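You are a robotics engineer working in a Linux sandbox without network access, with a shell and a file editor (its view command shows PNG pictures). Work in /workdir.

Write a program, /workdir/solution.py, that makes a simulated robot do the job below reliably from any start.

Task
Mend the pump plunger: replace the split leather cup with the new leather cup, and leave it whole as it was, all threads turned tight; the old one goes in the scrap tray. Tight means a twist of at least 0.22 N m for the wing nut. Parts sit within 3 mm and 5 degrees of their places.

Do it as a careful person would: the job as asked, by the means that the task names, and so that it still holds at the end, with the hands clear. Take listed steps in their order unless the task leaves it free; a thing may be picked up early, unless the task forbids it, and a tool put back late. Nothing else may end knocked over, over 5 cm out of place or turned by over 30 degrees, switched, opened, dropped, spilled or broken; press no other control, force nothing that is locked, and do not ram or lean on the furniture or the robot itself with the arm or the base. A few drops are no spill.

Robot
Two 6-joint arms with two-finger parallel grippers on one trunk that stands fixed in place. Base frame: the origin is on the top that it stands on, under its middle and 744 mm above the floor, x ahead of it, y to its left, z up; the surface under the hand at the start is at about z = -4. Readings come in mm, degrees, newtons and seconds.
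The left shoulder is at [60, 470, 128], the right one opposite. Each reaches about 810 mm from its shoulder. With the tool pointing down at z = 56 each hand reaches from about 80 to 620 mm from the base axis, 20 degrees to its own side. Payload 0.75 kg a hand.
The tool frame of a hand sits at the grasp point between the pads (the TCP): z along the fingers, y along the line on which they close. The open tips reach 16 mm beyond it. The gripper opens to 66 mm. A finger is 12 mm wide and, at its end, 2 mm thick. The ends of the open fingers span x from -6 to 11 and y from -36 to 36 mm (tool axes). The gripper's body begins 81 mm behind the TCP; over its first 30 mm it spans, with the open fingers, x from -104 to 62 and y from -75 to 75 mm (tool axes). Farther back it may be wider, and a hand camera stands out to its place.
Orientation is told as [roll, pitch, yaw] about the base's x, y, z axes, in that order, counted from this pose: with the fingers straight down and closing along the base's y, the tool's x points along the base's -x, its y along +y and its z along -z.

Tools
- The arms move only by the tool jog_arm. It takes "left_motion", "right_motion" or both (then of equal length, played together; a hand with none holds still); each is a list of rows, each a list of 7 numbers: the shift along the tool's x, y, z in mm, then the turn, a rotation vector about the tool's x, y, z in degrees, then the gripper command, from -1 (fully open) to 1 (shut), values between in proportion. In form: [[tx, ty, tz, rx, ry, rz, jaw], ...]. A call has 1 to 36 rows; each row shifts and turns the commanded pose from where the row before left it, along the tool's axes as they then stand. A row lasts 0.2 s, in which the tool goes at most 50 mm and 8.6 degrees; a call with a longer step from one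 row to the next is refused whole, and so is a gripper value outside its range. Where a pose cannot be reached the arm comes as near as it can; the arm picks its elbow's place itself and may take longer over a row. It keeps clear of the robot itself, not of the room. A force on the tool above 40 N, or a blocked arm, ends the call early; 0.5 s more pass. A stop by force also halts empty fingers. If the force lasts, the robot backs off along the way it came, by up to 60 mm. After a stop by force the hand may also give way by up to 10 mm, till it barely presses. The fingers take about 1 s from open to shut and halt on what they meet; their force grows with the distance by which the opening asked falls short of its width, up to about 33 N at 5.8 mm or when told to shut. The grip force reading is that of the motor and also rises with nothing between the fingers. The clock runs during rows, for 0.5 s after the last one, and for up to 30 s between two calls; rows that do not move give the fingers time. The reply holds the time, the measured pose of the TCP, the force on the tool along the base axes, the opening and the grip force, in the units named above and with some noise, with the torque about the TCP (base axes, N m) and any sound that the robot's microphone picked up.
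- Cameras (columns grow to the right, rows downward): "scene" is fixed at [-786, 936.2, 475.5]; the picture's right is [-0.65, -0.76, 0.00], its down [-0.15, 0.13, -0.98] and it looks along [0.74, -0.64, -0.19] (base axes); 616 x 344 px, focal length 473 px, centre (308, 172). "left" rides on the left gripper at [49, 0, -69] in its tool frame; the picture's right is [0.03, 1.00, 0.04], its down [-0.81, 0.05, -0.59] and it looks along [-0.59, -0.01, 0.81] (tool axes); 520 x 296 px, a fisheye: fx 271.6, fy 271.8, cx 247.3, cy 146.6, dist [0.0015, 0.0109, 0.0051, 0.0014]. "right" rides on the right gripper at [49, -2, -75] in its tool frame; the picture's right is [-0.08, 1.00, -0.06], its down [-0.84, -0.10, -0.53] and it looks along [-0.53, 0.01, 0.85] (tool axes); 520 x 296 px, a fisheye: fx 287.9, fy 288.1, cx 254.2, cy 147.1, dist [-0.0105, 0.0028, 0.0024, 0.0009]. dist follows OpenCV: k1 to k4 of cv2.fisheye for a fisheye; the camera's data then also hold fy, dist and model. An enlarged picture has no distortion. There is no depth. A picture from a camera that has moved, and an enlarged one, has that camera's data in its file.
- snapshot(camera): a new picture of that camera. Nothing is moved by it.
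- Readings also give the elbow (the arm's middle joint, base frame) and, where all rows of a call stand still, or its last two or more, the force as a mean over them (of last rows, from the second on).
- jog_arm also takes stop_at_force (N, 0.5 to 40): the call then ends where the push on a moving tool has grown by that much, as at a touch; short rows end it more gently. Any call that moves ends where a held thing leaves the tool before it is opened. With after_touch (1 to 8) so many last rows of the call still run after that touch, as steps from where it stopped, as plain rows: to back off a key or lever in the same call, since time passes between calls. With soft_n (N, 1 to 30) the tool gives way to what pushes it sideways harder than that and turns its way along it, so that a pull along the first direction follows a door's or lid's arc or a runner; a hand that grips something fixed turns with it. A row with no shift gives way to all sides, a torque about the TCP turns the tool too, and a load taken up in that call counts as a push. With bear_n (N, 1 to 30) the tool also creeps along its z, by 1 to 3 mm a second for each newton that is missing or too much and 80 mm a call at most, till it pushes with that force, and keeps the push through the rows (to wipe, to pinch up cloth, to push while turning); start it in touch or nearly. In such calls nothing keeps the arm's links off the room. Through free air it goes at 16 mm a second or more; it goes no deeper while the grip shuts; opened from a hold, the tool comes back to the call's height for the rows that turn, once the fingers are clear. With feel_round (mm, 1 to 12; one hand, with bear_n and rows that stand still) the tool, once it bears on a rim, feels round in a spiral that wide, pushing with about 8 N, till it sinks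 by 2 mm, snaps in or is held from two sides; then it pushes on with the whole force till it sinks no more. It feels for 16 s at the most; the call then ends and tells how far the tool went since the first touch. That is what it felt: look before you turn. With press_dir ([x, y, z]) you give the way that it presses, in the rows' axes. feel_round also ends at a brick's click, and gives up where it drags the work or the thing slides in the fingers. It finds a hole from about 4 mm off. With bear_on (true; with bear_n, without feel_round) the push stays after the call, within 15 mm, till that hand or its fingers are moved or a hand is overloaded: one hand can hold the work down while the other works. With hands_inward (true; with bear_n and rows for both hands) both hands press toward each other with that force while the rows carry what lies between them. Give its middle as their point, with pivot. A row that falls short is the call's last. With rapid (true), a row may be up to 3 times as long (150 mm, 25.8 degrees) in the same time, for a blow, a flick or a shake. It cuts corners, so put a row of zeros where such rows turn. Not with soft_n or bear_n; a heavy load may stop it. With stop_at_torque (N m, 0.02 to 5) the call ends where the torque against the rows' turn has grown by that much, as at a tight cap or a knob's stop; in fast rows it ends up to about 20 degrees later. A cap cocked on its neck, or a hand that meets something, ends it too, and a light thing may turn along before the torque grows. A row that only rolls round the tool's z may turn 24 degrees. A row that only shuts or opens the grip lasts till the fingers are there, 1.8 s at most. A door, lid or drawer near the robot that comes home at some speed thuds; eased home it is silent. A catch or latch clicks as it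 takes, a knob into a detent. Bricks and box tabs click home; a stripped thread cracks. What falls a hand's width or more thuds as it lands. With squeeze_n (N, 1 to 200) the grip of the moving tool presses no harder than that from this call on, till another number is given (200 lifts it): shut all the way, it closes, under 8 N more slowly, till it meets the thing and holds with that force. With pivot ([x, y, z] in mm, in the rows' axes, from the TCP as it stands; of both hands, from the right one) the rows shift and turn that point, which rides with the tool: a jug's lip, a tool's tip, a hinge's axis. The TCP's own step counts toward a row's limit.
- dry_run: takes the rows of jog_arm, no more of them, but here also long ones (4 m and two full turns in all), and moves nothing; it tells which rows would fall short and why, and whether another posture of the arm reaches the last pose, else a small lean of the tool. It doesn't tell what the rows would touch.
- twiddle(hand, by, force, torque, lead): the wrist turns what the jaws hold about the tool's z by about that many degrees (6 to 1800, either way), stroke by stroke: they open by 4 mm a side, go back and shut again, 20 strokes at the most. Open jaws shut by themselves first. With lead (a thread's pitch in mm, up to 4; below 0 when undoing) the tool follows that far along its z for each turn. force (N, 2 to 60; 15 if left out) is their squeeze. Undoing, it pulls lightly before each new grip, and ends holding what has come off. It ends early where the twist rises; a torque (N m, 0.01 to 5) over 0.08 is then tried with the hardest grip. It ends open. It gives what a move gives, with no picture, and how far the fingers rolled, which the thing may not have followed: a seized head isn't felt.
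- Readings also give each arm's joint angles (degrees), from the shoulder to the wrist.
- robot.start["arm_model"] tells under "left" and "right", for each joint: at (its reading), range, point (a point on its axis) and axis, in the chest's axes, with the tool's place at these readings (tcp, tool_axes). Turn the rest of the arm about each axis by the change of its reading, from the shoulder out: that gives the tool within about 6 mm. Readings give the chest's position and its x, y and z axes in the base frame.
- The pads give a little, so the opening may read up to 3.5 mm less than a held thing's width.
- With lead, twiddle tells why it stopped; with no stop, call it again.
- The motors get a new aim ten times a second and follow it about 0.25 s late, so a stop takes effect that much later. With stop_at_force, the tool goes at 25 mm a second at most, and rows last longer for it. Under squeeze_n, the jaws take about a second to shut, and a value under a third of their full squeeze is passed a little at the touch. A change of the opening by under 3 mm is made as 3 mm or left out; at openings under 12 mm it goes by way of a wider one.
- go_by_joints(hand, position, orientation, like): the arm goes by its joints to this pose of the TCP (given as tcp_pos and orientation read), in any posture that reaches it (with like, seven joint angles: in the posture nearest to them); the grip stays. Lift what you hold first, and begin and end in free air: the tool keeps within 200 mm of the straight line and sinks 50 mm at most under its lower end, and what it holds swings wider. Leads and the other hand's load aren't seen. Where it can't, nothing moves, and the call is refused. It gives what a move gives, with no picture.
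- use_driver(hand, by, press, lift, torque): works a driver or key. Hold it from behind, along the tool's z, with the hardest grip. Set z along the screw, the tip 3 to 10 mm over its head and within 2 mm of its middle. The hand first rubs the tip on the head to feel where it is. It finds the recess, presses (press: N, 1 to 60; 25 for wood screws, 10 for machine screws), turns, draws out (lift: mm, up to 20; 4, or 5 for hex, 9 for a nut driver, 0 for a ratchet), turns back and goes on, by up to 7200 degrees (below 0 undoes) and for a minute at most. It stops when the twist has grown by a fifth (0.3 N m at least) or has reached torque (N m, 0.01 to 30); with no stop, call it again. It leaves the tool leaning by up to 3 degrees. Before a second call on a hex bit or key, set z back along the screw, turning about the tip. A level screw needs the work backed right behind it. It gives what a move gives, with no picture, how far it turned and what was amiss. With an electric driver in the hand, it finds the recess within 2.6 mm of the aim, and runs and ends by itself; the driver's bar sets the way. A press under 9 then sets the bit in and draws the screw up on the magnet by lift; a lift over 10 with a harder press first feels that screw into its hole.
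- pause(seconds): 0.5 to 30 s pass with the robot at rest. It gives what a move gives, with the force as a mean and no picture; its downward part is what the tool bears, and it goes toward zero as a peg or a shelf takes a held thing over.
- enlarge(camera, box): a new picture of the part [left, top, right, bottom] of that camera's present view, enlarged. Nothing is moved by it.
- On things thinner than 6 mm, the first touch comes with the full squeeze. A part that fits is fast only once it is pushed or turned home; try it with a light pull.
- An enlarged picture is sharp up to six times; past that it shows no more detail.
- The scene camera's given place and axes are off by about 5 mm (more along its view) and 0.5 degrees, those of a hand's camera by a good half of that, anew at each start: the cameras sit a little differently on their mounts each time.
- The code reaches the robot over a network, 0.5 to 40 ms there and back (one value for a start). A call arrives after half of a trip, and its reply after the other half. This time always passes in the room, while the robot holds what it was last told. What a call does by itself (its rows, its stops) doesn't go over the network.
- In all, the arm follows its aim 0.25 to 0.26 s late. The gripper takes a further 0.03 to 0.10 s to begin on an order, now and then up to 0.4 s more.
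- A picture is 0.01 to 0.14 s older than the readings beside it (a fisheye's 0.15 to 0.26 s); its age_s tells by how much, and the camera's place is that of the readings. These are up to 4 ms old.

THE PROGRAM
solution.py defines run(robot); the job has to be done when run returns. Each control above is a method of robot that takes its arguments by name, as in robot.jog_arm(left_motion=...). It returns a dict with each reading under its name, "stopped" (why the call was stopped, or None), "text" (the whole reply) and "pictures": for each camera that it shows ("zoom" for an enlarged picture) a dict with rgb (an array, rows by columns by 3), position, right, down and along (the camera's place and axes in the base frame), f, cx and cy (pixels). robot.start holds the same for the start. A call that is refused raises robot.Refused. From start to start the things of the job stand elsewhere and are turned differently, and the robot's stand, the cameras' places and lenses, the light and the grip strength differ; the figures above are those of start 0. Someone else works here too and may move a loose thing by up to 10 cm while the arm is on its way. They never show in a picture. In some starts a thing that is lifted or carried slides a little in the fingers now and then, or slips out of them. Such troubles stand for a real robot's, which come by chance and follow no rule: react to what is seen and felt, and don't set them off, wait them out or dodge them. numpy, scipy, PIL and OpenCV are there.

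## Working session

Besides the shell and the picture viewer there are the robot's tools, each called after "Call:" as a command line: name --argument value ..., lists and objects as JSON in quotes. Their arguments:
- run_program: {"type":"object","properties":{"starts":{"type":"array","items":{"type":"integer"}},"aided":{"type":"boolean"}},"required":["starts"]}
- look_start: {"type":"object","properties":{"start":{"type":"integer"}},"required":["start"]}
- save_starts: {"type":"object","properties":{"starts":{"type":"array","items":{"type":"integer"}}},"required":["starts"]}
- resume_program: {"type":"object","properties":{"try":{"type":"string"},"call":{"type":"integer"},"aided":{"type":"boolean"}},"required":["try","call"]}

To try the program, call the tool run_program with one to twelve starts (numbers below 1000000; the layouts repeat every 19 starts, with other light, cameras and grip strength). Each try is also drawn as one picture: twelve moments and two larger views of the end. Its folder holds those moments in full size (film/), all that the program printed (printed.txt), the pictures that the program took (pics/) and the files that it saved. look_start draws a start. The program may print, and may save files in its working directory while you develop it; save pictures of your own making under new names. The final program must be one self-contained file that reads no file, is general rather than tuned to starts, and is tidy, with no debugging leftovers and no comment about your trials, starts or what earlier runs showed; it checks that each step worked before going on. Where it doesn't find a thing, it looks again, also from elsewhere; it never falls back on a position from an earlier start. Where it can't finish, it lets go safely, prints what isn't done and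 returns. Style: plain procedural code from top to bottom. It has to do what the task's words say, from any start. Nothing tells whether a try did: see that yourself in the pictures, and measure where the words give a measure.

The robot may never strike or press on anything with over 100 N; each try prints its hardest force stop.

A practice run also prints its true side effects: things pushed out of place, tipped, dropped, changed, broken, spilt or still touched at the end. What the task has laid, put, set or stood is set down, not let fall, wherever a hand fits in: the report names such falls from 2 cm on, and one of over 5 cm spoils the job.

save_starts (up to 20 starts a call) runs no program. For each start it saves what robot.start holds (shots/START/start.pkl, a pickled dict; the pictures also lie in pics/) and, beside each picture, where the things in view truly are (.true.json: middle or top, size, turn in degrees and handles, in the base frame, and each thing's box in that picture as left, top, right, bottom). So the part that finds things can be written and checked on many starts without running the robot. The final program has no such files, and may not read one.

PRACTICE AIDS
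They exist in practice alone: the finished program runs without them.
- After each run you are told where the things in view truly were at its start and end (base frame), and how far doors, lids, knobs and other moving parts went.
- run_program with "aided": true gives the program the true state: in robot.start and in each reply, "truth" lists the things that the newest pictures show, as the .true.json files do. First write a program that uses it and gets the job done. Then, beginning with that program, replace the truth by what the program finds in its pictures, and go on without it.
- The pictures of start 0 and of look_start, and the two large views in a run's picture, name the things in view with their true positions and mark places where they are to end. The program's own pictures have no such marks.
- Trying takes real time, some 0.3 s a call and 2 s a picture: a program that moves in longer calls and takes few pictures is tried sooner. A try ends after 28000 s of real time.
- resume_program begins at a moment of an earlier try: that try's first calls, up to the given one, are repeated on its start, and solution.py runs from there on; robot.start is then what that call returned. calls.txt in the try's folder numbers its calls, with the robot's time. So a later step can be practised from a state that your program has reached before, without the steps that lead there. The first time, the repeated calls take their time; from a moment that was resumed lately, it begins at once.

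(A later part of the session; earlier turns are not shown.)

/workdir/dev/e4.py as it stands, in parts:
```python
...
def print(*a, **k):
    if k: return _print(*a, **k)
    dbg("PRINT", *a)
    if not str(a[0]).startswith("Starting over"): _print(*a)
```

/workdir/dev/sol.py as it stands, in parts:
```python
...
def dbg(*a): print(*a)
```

View /workdir/pics/m7.png

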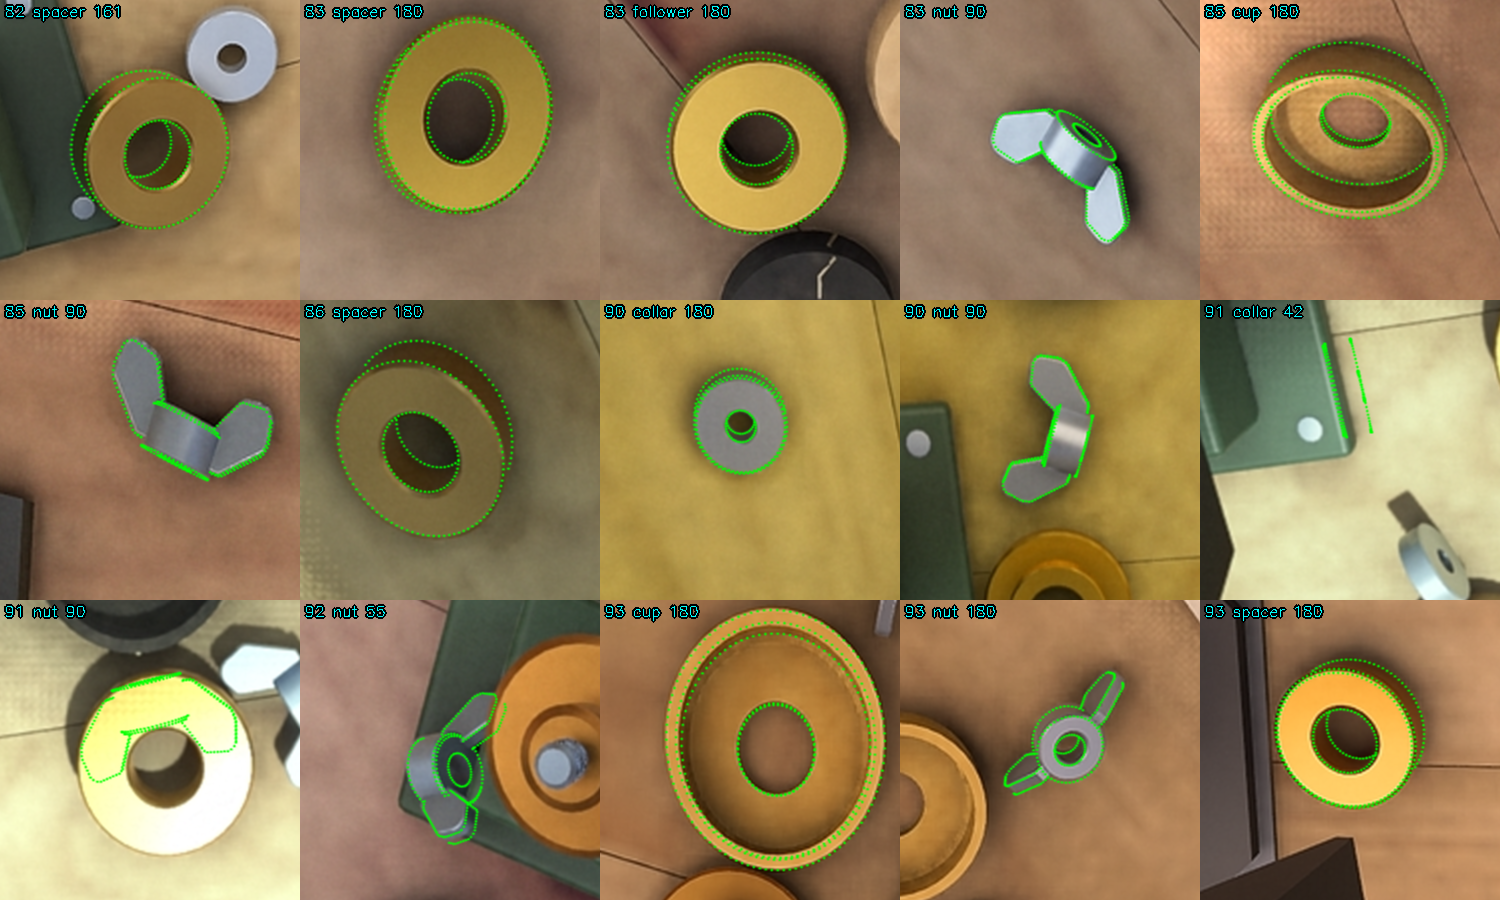

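```bash
cd /workdir && awk -F'[][ ]' '$2>=735 && $2<=850' runs/037_start72/dbg.txt | grep -v "creep" | cut -c1-190 | head -32; echo; awk -F'[][ ]' '$2>=495 && $2<=560' runs/037_start76/dbg.txt | grep -v "creep" | cut -c1-190 | head -12
```

```text
[751 847] hold wing nut [-0.82 -0.33 21.63] 0.75 was [-0.91 -0.49 21.39] tilt [ 0.21 -0.22 -0.  ] 0.75 gap 43.0 42.6
[751 847] put_on wing nut 2.2 [0.12 0.4  1.94]
[770 861] hold wing nut [-1.07 -0.29 22.09] 0.73 was [-0.82 -0.33 21.63] tilt [-0.13 -0.87 -0.  ] 0.74 gap 43.0 42.6
[770 861] put_on wing nut 4.4 [ 2.13 -0.14  3.95]
[789 874] hold wing nut [-0.03 -0.33 21.33] 0.54 was [-1.07 -0.29 22.09] tilt [-1.28 -0.09 -0.  ] 0.56 gap 42.8 42.6
[789 874] put_on wing nut 5.1 [-0.29  1.39  5.84]
[804 885] hold wing nut [ 0.13 -0.49 20.9 ] 0.51 was [-0.03 -0.33 21.33] tilt [-2.94 -2.93  0.  ] 0.64 gap 42.8 42.6
[804 885] put_on wing nut 5.8 [-1.28  1.33  4.96]
[822 898] hold wing nut [ 0.66 -1.36 22.9 ] 0.75 was [-1.18 -1.4  22.1 ] tilt [ 0.25 -0.67 -0.  ] 0.76 gap 43.0 42.6
[822 898] put_on wing nut 2.6 [-0.3   0.44  1.94]
[829 904] PRINT Starting over: the wing nut does not go down the rod
[829 904] MISHAP wing nut rod the wing nut does not go down the rod
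[829 904] STATE mishap829 829
[830 905] free [ 102.   -256.     -2.25] 26.187175604565326
[830 905] set_down wing nut right [ 102.   -256.     -2.25] 90
[836 915] hold wing nut [ 0.5  -0.81 23.05] 0.8 was [ 0.66 -1.36 22.9 ] tilt [-0.15 -0.4  -0.  ] 0.8 gap 43.0 42.6
[848 925] laid 1.0 [ 100.6  -255.09   -0.57] [ 0.02 -0.05  0.72] 0.76
[848 925] pick_up wing nut right [ 100.6  -255.09   -0.57] [32.64] 90.58327775997216 0

[498 600] take_off lower cup
[500 602] hold lower cup [ 1.53  0.13 20.87] 0.7 was [ 1.84  0.   20.39] tilt [-0.    0.49  0.  ] 0.71 gap 55.0 55.4
[520 616] hold lower cup [ 1.7  -0.03 20.73] 0.77 was [ 1.53  0.13 20.87] tilt [-0.71  0.38 -0.  ] 0.78 gap 55.0 55.4
[520 616] scrap ways [('left', 30), ('left', 40), ('right', 0), ('right', 15), ('right', 30), ('right', 40)]
[520 616] set_down lower cup right [ 157.83 -164.54    0.29] 75
[527 630] hold lower cup [ 0.7  -0.19 22.09] 0.44 was [ 1.7  -0.03 20.73] tilt [-0.45 -3.61 -0.  ] 0.49 gap 49.4 55.4
[527 630] PRINT Starting over: the lower cup does not sit in the fingers as it should
[527 630] MISHAP lower cup tray the lower cup does not sit in the fingers as it should
[527 630] STATE mishap527 527
[530 635] find_again lower cup [ 157.32 -165.28   34.88]
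[548 660] search lower cup [(array([ 154., -163.,    0.]), np.float64(0.72)), (array([ 163., -167.,   -2.]), np.float64(0.26)), (array([227., -75.,  -2.]), np.float64(0.21))]
```

```bash
cd /workdir && grep -h "put_on wing" runs/03[07]_*/dbg.txt | sed 's/.*nut//' | tr '\n' ' '; echo; awk -F'[][ ]' '$2>=708 && $2<=752' runs/037_start72/dbg.txt | cut -c1-150 | sed 's/  */ /g'; for f in runs/03[07]_*; do grep -A9 "creep start" $f/dbg.txt | grep "\] nut " | head -1 | sed 's/  */ /g' | cut -d']' -f3; done | tr '\n' ' '
```

```text
 1.9 [ 0.22 -0.83  1.58]  3.3 [0.46 0.94 1.97]  2.2 [0.58 0.62 2.01]  4.4 [ 1.51 -0.02  4.13]  4.0 [-1.94  0.12  3.8 ]  2.0 [0.16 0.71 1.44]  2.0 [ 0.48 -0.31  1.15]  0.8 [ 0.15 -0.85  0.08]  -0.4 [ 0.19 -0.44 -1.1 ]  1.3 [ 0.17 -0.04  1.05]  1.5 [-0.08 -0.88  1.18]  -0.8 [ 0.28 -0.54 -0.92]  -0.9 [ 0.1  -0.68 -0.59]  0.8 [ 0.04 -0.59  0.82]  -1.4 [-0.2  -0.27 -1.5 ]  0.9 [-0.19 -0.09  0.29]  2.4 [0.1  0.51 2.17]  2.2 [0.12 0.4  1.94]  4.4 [ 2.13 -0.14  3.95]  5.1 [-0.29  1.39  5.84]  5.8 [-1.28  1.33  4.96]  2.6 [-0.3   0.44  1.94]  2.2 [0.02 0.61 1.78]  1.2 [-0.17 -0.46  1.16]  0.2 [-0.09 -0.75  0.22]  0.3 [-0.02  0.29 -1.02]  0.7 [0.36 0.27 0.95]  0.9 [ 0.15 -0.5   1.22]  0.2 [0.4  0.87 0.32]  -1.5 [ 0.15 -0.34 -1.2 ]  1.4 [0.52 0.21 0.48] 
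[711 819] hold wing nut [-1.17 -0.48 21.2 ] 0.77 was [-0.94 -0.02 21.22] tilt [-0.16 -0.59 0. ] 0.77 gap 43.0 42.6
[712 820] creep [ 1.02 -0.42 -19.99 0.34 0.18 -0.2 ] 1.6 [0.9, 15.0, 3.4]
[713 820] creep [ 0.92 0.17 -18.89 0.26 0.24 -0.21] 1.1 [1.3, 14.3, 3.0]
[714 821] creep [ 1.04 0.36 -17.69 0.25 0.23 -0.21] 1.2 [0.1, 14.3, 2.8]
[715 822] creep [ 0.15 0.19 -17.08 0.12 0.2 -0.21] 0.6 [0.7, 14.0, 3.0]
[716 822] creep [ 0.16 -0.13 -15.07 -0.05 -0.05 -0.12] 2.0 [0.9, 13.1, 3.7]
[717 823] creep [ -0.14 0.49 -13.47 0.04 -0.11 -0.03] 1.6 [1.0, 14.3, 3.7]
[718 824] creep [ -0.15 0.09 -12.66 -0.18 -0.08 -0.03] 0.8 [1.4, 12.2, 4.6]
[719 825] creep [ -0.22 -0.52 -11.45 -0.27 -0.03 -0.03] 1.2 [0.5, 11.9, 3.3]
[720 825] creep [-0.21 0.66 -7.86 -0.05 -0.05 -0.04] 3.6 [1.0, 14.0, 3.5]
[721 826] creep [-0.32 0.16 -7.46 -0.18 -0.08 -0.04] 0.4 [0.9, 12.2, 3.4]
[722 827] creep [-0.62 -0.25 -6.96 -0.27 -0.02 -0.04] 0.5 [0.4, 0.7, -2.2]
[723 828] creep [-0.73 -0.04 -6.96 -0.21 0.06 -0.04] -0.0 [2.0, 8.4, 3.1]
[724 828] creep [-0.61 0.35 -6.06 -0.13 0. -0.04] 0.9 [1.8, 8.2, 4.2]
[725 829] creep [-0.2 -0.07 -5.26 -0.22 0.06 -0.05] 0.8 [2.1, 6.8, 5.0]
[726 830] creep [ 0.07 0.02 -3.87 -0.3 0.12 -0.05] 1.4 [1.7, 11.9, 8.5]
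[727 830] creep [ 0.08 0.01 -3.86 -0.52 0.14 -0.06] 0.0 [1.5, 10.9, 9.9]
[728 831] creep [ 0.09 0.1 -3.86 -0.75 0.17 0.14] 0.0 [0.8, 6.9, 8.5]
[729 832] creep [ 0.09 0. -3.86 -0.75 0.17 0.14] 0.0 [1.0, 7.4, 13.0]
[730 832] hold wing nut [-0.91 -0.49 21.39] 0.74 was [-1.17 -0.48 21.2 ] tilt [ 0.65 -0.94 -0. ] 0.75 gap 43.0 42.6
[730 832] put_on wing nut 2.4 [0.1 0.51 2.17]
[731 833] creep [-0.01 0.01 6.99 0.22 -0.02 0.01] 0.0 [-0.3, -11.2, -7.5]
[732 834] creep [-0.01 -0.18 5.59 0.5 0.03 0.01] 1.4 [-2.0, -10.3, -5.9]
[733 835] creep [ 0.08 -0.17 3.99 0.59 -0.02 0.02] 1.6 [-0.7, -3.9, -4.1]
[734 835] creep [ 0.07 -0.46 1.99 0.5 0.03 0.02] 2.0 [0.7, -5.1, -6.6]
[735 836] creep [ 0.07 -0.76 1.89 0.45 -0.05 0.02] 0.1 [1.1, 7.4, -0.2]
[736 837] creep [ 0.07 -0.86 1.89 0.45 -0.05 0.02] -0.0 [1.1, 3.1, -5.1]
[737 838] creep [ 0.18 0.04 0.69 0.59 -0.02 0.03] 1.2 [0.4, -0.7, -7.4]
[738 838] creep [ 0.16 0.05 0.69 0.59 -0.02 0.03] 0.0 [0.0, -0.3, -7.1]
[739 839] creep [ 0.87 0.14 -1.7 0.2 -0.25 0.02] 2.4 [-1.2, 1.7, -6.3]
[740 840] creep [ 0.83 -0.48 -12.46 -0.64 -0.02 0.45] -0.1 [0.6, 8.2, 0.2]
[741 840] creep [ 0.44 -0.87 -12.66 -0.66 0.12 0.45] -0.2 [1.9, 9.7, 1.1]
[742 841] creep [ -0.16 -0.08 -11.47 -0.58 0.05 -0.05] 1.2 [0.1, 12.2, 3.9]
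[743 842] creep [ -0.48 0.03 -11.07 -0.52 0.14 -0.05] 0.4 [0.5, 5.1, 0.3]
[744 843] creep [ 0.14 0.42 -10.57 -0.44 0.08 -0.05] 0.5 [0.2, 6.6, 2.1]
[745 843] creep [ 0.04 0.92 -8.67 -0.35 0.03 -0.05] 1.9 [-0.1, 8.1, 4.0]
[746 844] creep [-0.06 0.81 -8.67 -0.35 0.03 -0.05] 0.0 [0.1, 1.1, 1.6]
[747 845] creep [-0.26 0.22 -8.67 -0.57 0.05 -0.06] 0.0 [1.4, 2.1, 4.5]
[748 846] creep [-0.35 -0.31 -5.49 0.01 0.03 -0.05] 3.2 [-0.3, -6.5, -1.6]
[749 846] creep [-0.35 -0.31 -5.29 0.01 0.03 -0.05] 0.2 [0.6, 0.4, 4.2]
[750 847] creep [ 0.04 -0.39 -3.68 -0.05 -0.05 -0.06] 1.6 [0.3, 7.0, 12.0]
[751 847] hold wing nut [-0.82 -0.33 21.63] 0.75 was [-0.91 -0.49 21.39] tilt [ 0.21 -0.22 -0. ] 0.75 gap 43.0 42.6
[751 847] put_on wing nut 2.2 [0.12 0.4 1.94]
[752 848] creep [ 0.02 -0.11 6.89 0.27 0.05 0. ] 0.1 [-2.1, -12.1, -6.1]
 [-0.05 0.21 6.63  [0.46 0.71 8.17  [0.31 0.26 7.22  [ 0.12 -0.8 6.18  [ 0.23 -0.14 6.25  [0.47 0.62 8.06  [0.32 0.1 7.65  [0.57 0.3 5.42  [ 0.2 -0.77 5.84  [ 0.3 -0.5 8.06  [ 0.7 -0.38 4.64  [0.32 0.19 7.32  [0.43 0.42 7.49  [ 0.85 -0.26 8.14  [ 0.73 -0.43 6.55  [0.64 0.28 5.06  [ 0.36 -0.05 7.97  [ 0.34 -0.25 7.15  [0.17 0.57 7.11  [ 0.9 -0.4 5.91  [-0.36 0.37 7.91 
```

```bash
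cd /workdir && cat > dev/nuts.py <<'E'
import glob,re,sys
rows=[]
for f in sorted(glob.glob('/workdir/runs/%s_*/dbg.txt'%sys.argv[1])):
    L=open(f).read().split('\n'); s=None; r=[]; stop=[]; pulls=0; off=False
    for l in L:
        if '] measured ' in l: s=float(l.split()[4])
        if '] nut ' in l and not off: r.append(float(re.findall(r'\[([^]]*)\]',l)[2].split()[2])/s)
        if '] pull' in l and not off: pulls+=1
        if 'hold wing' in l: off=True
        if 'put_on wing' in l: stop.append(8+float(l.strip(' ]').split()[-1])/s)
    if r: rows.append((s,int(f.split('start')[1][:-8]),len(r),pulls,[round(x,1) for x in r[:1]+r[-7:]],[round(x,1) for x in stop]))
for s,n,*a in sorted(rows): print(round(s,3),n,n%19,*a)
E
python3 dev/nuts.py '03[0678]'
```

```text
0.927 52 14 15 2 [2.4, 6.1, 6.3, 7.1, 7.8, 8.1, 8.6, 8.6] [9.7]
0.93 71 14 16 3 [2.0, 6.9, 7.4, 7.1, 8.1, 8.2, 8.3, 10.1] [8.3]
0.932 84 8 14 1 [0.7, 3.8, 4.5, 5.2, 5.8, 6.3, 7.4, 6.7] []
0.934 65 8 14 1 [1.0, 4.2, 4.8, 5.8, 6.3, 7.1, 7.7, 7.9] [7.0]
0.935 51 13 19 1 [1.1, 6.9, 6.9, 7.1, 6.8, 7.1, 7.4, 7.5] []
0.936 70 13 27 1 [0.9, 6.8, 7.1, 7.1, 7.0, 7.0, 7.5, 7.5] [6.4]
0.936 89 13 22 1 [0.2, 5.0, 5.9, 6.1, 6.8, 7.2, 7.3, 6.9] []
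0.938 90 14 16 3 [2.9, 6.3, 7.7, 7.8, 7.5, 8.4, 8.1, 8.9] []
0.947 86 10 17 1 [2.2, 5.4, 6.5, 6.6, 6.8, 6.8, 7.6, 8.0] []
0.948 67 10 17 1 [1.0, 6.2, 7.1, 6.7, 7.0, 7.1, 7.4, 6.3] []
0.949 54 16 17 3 [2.8, 7.1, 7.4, 8.9, 8.7, 9.0, 9.2, 9.6] [9.2]
0.953 73 16 18 4 [2.7, 7.4, 7.6, 7.5, 8.5, 8.8, 9.2, 9.1] [9.2]
0.954 92 16 18 4 [2.1, 7.3, 7.8, 7.7, 8.7, 8.9, 8.6, 9.6] []
0.973 83 7 16 3 [3.4, 7.5, 8.2, 8.1, 8.2, 8.3, 9.0, 10.6] []
0.973 82 6 17 4 [3.4, 8.4, 8.1, 9.3, 8.9, 9.2, 9.5, 10.9] []
0.974 77 1 18 3 [1.7, 7.4, 7.8, 7.7, 8.2, 8.8, 8.9, 9.4] [9.0]
0.975 58 1 19 3 [2.2, 8.0, 7.5, 8.3, 7.7, 8.3, 9.2, 9.2] [9.1]
0.976 63 6 18 4 [2.3, 8.3, 7.8, 9.0, 9.2, 9.1, 9.5, 10.6] []
0.982 57 0 14 1 [1.6, 3.8, 4.2, 4.2, 5.7, 6.1, 7.5, 7.2] []
0.986 64 7 14 2 [4.3, 6.0, 6.4, 7.0, 7.8, 8.7, 8.8, 9.9] []
0.989 76 0 17 1 [0.9, 5.3, 5.9, 6.2, 6.3, 6.9, 7.4, 7.5] [7.0]
0.993 80 4 21 1 [1.6, 5.9, 6.4, 6.9, 6.8, 7.0, 7.3, 8.1] [6.8]
0.997 61 4 21 1 [1.1, 6.6, 7.0, 6.8, 6.9, 6.8, 7.5, 8.5] []
1.001 66 9 14 1 [1.0, 4.4, 4.6, 5.6, 6.3, 6.3, 7.2, 7.0] [7.4]
1.003 72 15 20 3 [0.5, 7.0, 7.6, 8.6, 8.2, 9.3, 8.4, 9.6] [10.2, 9.9, 11.9, 13.8, 12.9, 9.9, 9.8]
1.006 91 15 21 3 [0.7, 6.8, 7.2, 8.7, 7.9, 8.8, 9.2, 9.5] []
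1.006 93 17 14 1 [1.4, 4.8, 5.8, 5.9, 6.5, 7.1, 7.9, 8.3] []
1.007 55 17 14 1 [2.5, 4.4, 5.5, 6.1, 6.8, 6.7, 7.9, 8.0] [8.1]
1.007 74 17 13 1 [0.7, 4.0, 4.8, 5.2, 6.3, 6.9, 7.5, 8.1] [8.2]
1.008 85 9 14 1 [0.4, 3.8, 4.9, 5.0, 5.7, 6.5, 7.3, 7.2] []
1.009 62 5 18 2 [0.8, 5.6, 6.6, 6.7, 8.4, 8.6, 8.7, 8.9] []
1.009 53 15 21 4 [0.5, 8.4, 7.6, 8.8, 8.7, 9.7, 8.4, 10.5] [10.0, 10.0, 12.1, 11.8, 9.4]
1.01 81 5 19 3 [1.0, 6.5, 7.4, 7.9, 7.7, 8.5, 8.6, 9.5] [8.5]
1.013 78 2 18 2 [0.3, 5.3, 6.1, 6.9, 7.4, 8.3, 8.4, 10.3] [9.2]
1.021 59 2 18 2 [0.5, 5.8, 6.2, 6.8, 7.7, 8.7, 8.1, 8.8] [9.2]
1.027 57 0 30 0 [2.9, -0.3, 3.6, 3.7, 0.4, 2.4, 2.2, 3.5] []
1.055 68 11 17 3 [3.0, 6.5, 7.3, 7.9, 8.0, 8.0, 8.7, 8.4] []
1.055 69 12 15 2 [3.2, 6.0, 6.5, 6.9, 7.9, 8.7, 8.5, 10.6] [8.8]
1.057 88 12 18 3 [2.4, 7.3, 8.2, 8.1, 8.5, 7.6, 8.4, 13.0] []
1.062 75 18 15 1 [0.7, 4.2, 5.1, 5.4, 6.2, 6.6, 7.6, 7.4] []
1.063 56 18 15 1 [0.8, 3.8, 4.6, 5.3, 5.5, 6.4, 7.5, 7.5] [7.0]
1.068 79 3 15 1 [0.7, 3.7, 4.5, 5.2, 5.6, 6.6, 7.3, 7.7] [8.3]
1.069 87 11 16 2 [2.2, 5.8, 6.3, 6.9, 7.9, 8.8, 8.7, 8.7] []
1.071 60 3 15 1 [0.9, 4.0, 4.8, 5.4, 5.8, 6.4, 7.4, 7.4] []
```

```bash
cd /workdir && cat > dev/nuts2.py <<'E'
import glob,re,sys
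rows=[]
for f in sorted(glob.glob('/workdir/runs/%s_*/dbg.txt'%sys.argv[1])):
    L=open(f).read().split('\n'); s=None; r=[]; tw=None
    for l in L:
        if '] measured ' in l: s=float(l.split()[4])
        if '] nut ' in l and s: r.append(float(re.findall(r'\[([^]]*)\]',l)[2].split()[2])/s)
        if '] tighten' in l: tw=eval(l.split('tighten')[1])
    if r and tw: rows.append((int(f.split('start')[1][:-8]),round(s,3),[round(x,1) for x in r[:1]+r[-6:]],len(tw),tw[::max(1,len(tw)//5)],tw[-1]))
for n,*a in sorted(rows,key=lambda r:r[0]%19): print(n%19,n,*a)
E
python3 dev/nuts2.py '0[23][017]'
```

```text
0 76 0.989 [0.9, 4.3, 3.2, 2.4, 1.4, 1.2, -0.1] 11 [0.05, 0.57, 0.54, 0.58, 0.37, 0.2] 0.2
1 58 0.975 [2.2, 3.3, 2.8, 1.9, 1.2, 0.3, -0.3] 19 [0.23, 0.15, 0.77, 0.54, 0.74, 0.9, 1.34] 1.34
1 77 0.974 [1.7, 3.7, 2.9, 2.5, 1.7, 1.2, 0.3] 21 [0.01, 0.08, 0.16, 0.57, 0.76, 1.38] 1.38
2 40 1.017 [-0.1, 4.0, 3.5, 3.2, 2.3, 1.0, 0.3] 13 [0.11, 0.44, 0.62, 0.74, 0.85, 0.95, 1.13] 1.13
2 59 1.021 [0.5, 4.4, 3.9, 2.8, 3.4, 2.4, 0.6] 12 [0.06, 0.2, 0.71, 0.81, 0.89, 0.95] 1.11
2 78 1.013 [0.3, 3.3, 3.0, 2.5, 1.3, 0.7, 0.8] 5 [0.05, 0.12, 0.75, 1.09, 1.15] 1.15
3 79 1.068 [0.7, 4.1, 2.9, 2.3, 0.9, 0.2, 0.8] 15 [0.3, 0.48, 0.73, 0.62, 1.01] 1.16
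4 80 0.993 [1.6, 3.9, 3.2, 2.5, 1.7, 1.2, 0.5] 12 [0.04, 0.14, 0.38, 0.35, 0.49, 0.88] 1.35
5 81 1.01 [1.0, 3.8, 3.0, 2.2, 1.0, 0.4, -0.0] 27 [0.04, 0.4, 0.46, 0.67, 0.62, 1.07] 1.14
6 44 0.978 [3.4, 4.4, 3.8, 2.7, 2.7, 1.9, 0.7] 20 [0.1, 0.21, 0.22, 0.26, 0.55] 1.15
7 45 0.982 [3.5, 4.4, 2.9, 3.4, 1.8, 1.5, 1.2] 15 [0.12, 0.33, 0.53, 0.78, 0.93] 1.38
8 65 0.934 [1.0, 3.7, 3.5, 3.0, 2.2, 0.3, 0.1] 13 [-0.01, 0.72, 0.81, 0.91, 1.03, 1.0, 1.14] 1.14
9 66 1.001 [1.0, 4.6, 3.6, 2.9, 2.6, 2.0, 1.2] 29 [0.09, 0.32, 0.32, 0.25, 0.68, 1.01] 1.21
10 48 0.945 [0.8, 4.9, 4.4, 3.2, 2.6, 2.3, 1.2] 34 [0.02, 0.06, 0.03, 0.13, 0.21, 0.51] 1.12
11 49 1.062 [2.3, 4.0, 3.0, 3.1, 2.0, 0.5, 0.2] 5 [0.04, 0.05, 0.5, 0.99, 1.27] 1.27
12 69 1.055 [3.2, 4.9, 3.6, 2.8, 2.6, 1.4, 0.0] 8 [0.05, 0.27, 0.56, 0.78, 0.74, 0.99, 1.05, 1.14] 1.14
13 70 0.936 [0.9, 2.9, 2.4, 1.4, -0.5, 0.3, 0.1] 14 [0.01, 0.36, 0.83, 0.79, 0.91, 0.93, 0.99] 1.17
14 52 0.927 [2.4, 4.2, 3.2, 2.9, 2.2, 0.3, 0.1] 7 [0.03, 0.06, 0.15, 0.48, 0.87, 0.56, 0.33] 0.33
14 71 0.93 [2.0, 3.9, 3.1, 2.5, 1.4, 1.2, 1.6] 26 [0.17, 0.27, 0.25, 0.6, 0.83, 1.54] 1.54
15 53 1.009 [0.5, 3.9, 3.4, 2.7, 2.2, 1.0, 0.9] 14 [0.27, 0.48, 0.53, 0.67, 0.8, 0.9, 1.06] 0.31
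15 72 1.003 [0.5, 4.6, 3.7, 2.9, 2.7, 1.7, 0.5] 14 [0.28, 0.47, 0.55, 0.72, 0.83, 0.97, 1.03] 1.15
16 54 0.949 [2.8, 4.5, 4.0, 3.1, 2.8, 2.1, 0.6] 25 [0.21, 0.44, 0.42, 0.57, 0.78] 1.11
16 73 0.953 [2.7, 3.7, 2.7, 2.0, 1.8, 1.3, 0.4] 16 [0.05, 0.74, 0.76, 0.91, 1.02, 1.12] 1.12
17 55 1.007 [2.5, 4.0, 3.4, 3.4, 2.5, 0.2, 0.9] 13 [0.22, 0.56, 0.65, 0.79, 0.89, 1.01, 1.16] 1.16
17 74 1.007 [0.7, 3.6, 3.2, 3.0, 1.7, 1.7, 1.1] 24 [0.27, 0.22, 0.22, 0.36, 0.63, 0.98] 1.27
18 56 1.063 [0.8, 3.8, 3.3, 2.0, 1.1, 1.2, 0.1] 12 [0.04, 0.26, 0.21, 0.66, 0.94, 1.04] 1.12
```

```bash
cd /workdir && for s in 037_start76 030_start52 030_start53; do grep "tighten\|turned" runs/$s/dbg.txt | tail -3 | cut -c1-200; done; cat runs/0*/dbg.txt | grep -o "heard: [a-z ,]*" | sort | uniq -c; tail -22 runs/037_start76/moves.txt | head -18 | cut -c1-170 | sed 's/  */ /g'
```

```text
[1193 1355] turned 178.7 False  26.6 [0.24, -0.02, 0.29]
[1199 1364] turned 14.8 False he torque grew by the amount 25.6 [0.3, -0.05, 0.0]
[1210 1377] tighten [0.05, 0.44, 0.57, 0.18, 0.54, 0.28, 0.58, 0.18, 0.37, 0.86, 0.2]
[857 992] turned 179.4 False  25.1 [-0.13, -0.12, 0.07]
[863 1005] turned 110.3 False he torque grew by the amount 23.8 [0.27, 0.2, 0.0]
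[870 1013] tighten [0.03, 0.06, 0.15, 0.48, 0.87, 0.56, 0.33]
[863 973] turned 179.7 False  26.0 [-0.29, 0.11, 0.05]
[869 985] turned 119.5 False the torque grew by the amoun 26.0 [0.03, 0.03, 0.01]
[883 1001] tighten [0.27, 0.38, 0.48, 0.55, 0.53, 0.65, 0.67, 0.67, 0.8, 0.85, 0.9, 0.98, 1.06, 0.31]
     92 heard: thud
      5 heard: thud, thud
1205 1371.3 r 3 [0. 0. 0. 0. 0. 2.5] 0.22 -> [215.6, -38.4, 164.8] [-1.0, 3.9, 123.9] F [0.0, -3.0, -1.4] Tz 0.28 gap 26.2 1.5
1206 1372.4 r 3 [0. 0. 0. 0. 0. 2.5] 0.22 -> [215.6, -38.4, 164.8] [-1.1, 3.9, 122.6] F [3.4, 7.8, 5.0] Tz 0.58 gap 26.2 1.8
1207 1373.6 r 3 [0. 0. 0. 0. 0. 2.5] 0.22 -> [215.7, -38.5, 164.4] [-1.4, 3.8, 118.5] F [-0.7, -4.7, -0.6] Tz 0.18 gap 25.8 0.7
1208 1374.7 r 3 [0. 0. 0. 0. 0. 2.5] 0.22 -> [215.7, -38.6, 164.4] [-1.5, 3.8, 116.6] F [0.8, -1.7, -1.0] Tz 0.37 gap 26.0 1.1
1209 1375.9 r 3 [0. 0. 0. 0. 0. 2.5] 0.22 -> [215.7, -38.6, 164.4] [-1.6, 3.8, 116.0] F [4.7, 7.6, 4.9] Tz 0.86 gap 26.0 1.2
1210 1377.0 r 3 [0. 0. 0. 0. 0. 2.5] 0.22 -> [215.8, -38.7, 164.3] [-1.9, 3.6, 111.1] F [5.9, 12.9, 9.3] Tz 0.2 gap 26.0 0.7
1211 1378.4 r 2 [0. 0. 0. 0. 0. 0.] -1.0 -> [215.1, -39.2, 164.2] [-1.8, 3.7, 110.1] F [-0.3, -1.9, -2.0] Tz 0.09 gap 66.0 0.0
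1212 1379.3 l 2 [0. 0. 0. 0. 0. 0.] -1.0 -> [277.1, 396.3, 315.0] [-3.5, -1.1, -21.7] F [-2.2, -0.6, -3.3] Tz 0.03 gap 66.0 0.0
1213 1380.3 r 2 [0. 0. 0. 0. 0. 0.] -1.0 -> [215.1, -39.2, 164.2] [-1.8, 3.7, 110.1] F [0.0, -2.9, -2.1] Tz 0.06 gap 66.0 0.1
1214 1381.2 r 2 [-0.8 -1.4 -9.6 0.3 -0.3 0. ] -1.0 -> [215.0, -38.7, 167.8] [-1.8, 3.8, 110.1] F [-2.4, -7.8, -5.7] Tz 0.0 gap 66.0 0.1
1215 1382.0 r 1 [ 0.9 -0.1 -6.6 0. -0.1 0. ] -1.0 -> [215.0, -38.8, 174.9] [-1.7, 3.8, 110.0] F [-2.3, -6.6, -6.9] Tz 0.0 gap 66.0 0.0
1216 1382.8 r 1 [ 0.7 -0.1 -6.2 0. -0.1 0. ] -1.0 -> [215.4, -38.0, 182.7] [-1.9, 3.7, 110.0] F [-3.0, -8.0, -5.4] Tz -0.01 gap 66.0 0.0
1217 1383.5 r 1 [ 1. 0.4 -4.1 -0. -0. 0. ] -1.0 -> [215.2, -37.8, 186.2] [-1.8, 3.7, 110.1] F [-3.0, -7.6, -5.2] Tz 0.0 gap 66.0 0.1
1218 1384.4 r 1 [ 1.1 0.4 -2.2 -0. 0. 0.1] -1.0 -> [214.8, -38.9, 186.6] [-1.6, 3.9, 110.1] F [-1.3, -3.4, -5.3] Tz 0.0 gap 66.0 0.0
1219 1385.1 r 1 [ 0.6 -0.1 -2.6 0. -0. 0.1] -1.0 -> [214.6, -39.8, 188.6] [-1.5, 4.1, 110.0] F [-3.1, -4.1, -7.6] Tz 0.01 gap 66.0 0.0
1220 1385.9 r 1 [-0.2 -0.5 -1.3 0.1 -0.1 0.1] -1.0 -> [214.8, -38.5, 188.6] [-1.7, 3.8, 110.0] F [2.8, 10.3, 1.8] Tz -0.01 gap 66.0 0.1
1221 1386.6 r 1 [ 0.7 -0.1 -1.6 0. -0. 0.1] -1.0 -> [215.0, -38.5, 188.6] [-1.7, 3.8, 110.0] F [-0.6, 1.3, -4.2] Tz 0.01 gap 66.0 0.0
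1222 1387.4 r 1 [ 0.7 0.1 -2.1 0. -0. 0.1] -1.0 -> [215.1, -39.4, 188.6] [-1.5, 4.0, 110.0] F [-0.5, 2.8, -4.5] Tz 0.0 gap 66.0 0.1
```

```bash
cd /workdir && tar czf bak/src_038.tgz src dev/*.py && cat dev/ed.py && grep -h "on rod?" runs/03[78]_*/dbg.txt | awk '{print $NF}' | sort -n | awk '{a[NR]=$1} END{print NR, a[1],a[2],a[3],a[4],a[int(NR/10)],a[int(NR/2)]}'; for k in "\] seen" "\] laid" "\] seated"; do grep -h "$k" runs/03[07]_*/dbg.txt | awk '{print $NF}' | sort -n | awk '{a[NR]=$1} END{for(i=1;i<=22;i++) printf "%s ",a[i]; print NR, a[int(NR/2)]}'; done
```

```text
def sub(f,a,b):
    f='/workdir/'+f; s=open(f).read(); assert a in s,(f,a); open(f,'w').write(s.replace(a,b))
def between(f,a,b,new):
    f='/workdir/'+f; s=open(f).read(); i=s.index(a); j=s.index(b,i) if b else len(s); open(f,'w').write(s[:i]+new+s[j:])
112 0.37 0.57 0.61 0.63 0.68 0.76
0.04 0.06 0.06 0.07 0.08 0.08 0.11 0.11 0.12 0.63 0.63 0.65 0.68 0.69 0.7 0.71 0.72 0.72 0.72 0.72 0.73 0.73 139 0.78
0.64 0.65 0.68 0.69 0.69 0.7 0.7 0.7 0.7 0.71 0.71 0.71 0.71 0.72 0.72 0.72 0.72 0.72 0.73 0.73 0.73 0.73 133 0.77
0.48 0.5 0.53 0.54 0.54 0.56 0.56 0.57 0.58 0.59 0.6 0.6 0.6 0.6 0.61 0.62 0.62 0.62 0.63 0.63 0.64 0.64 79 0.71
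```

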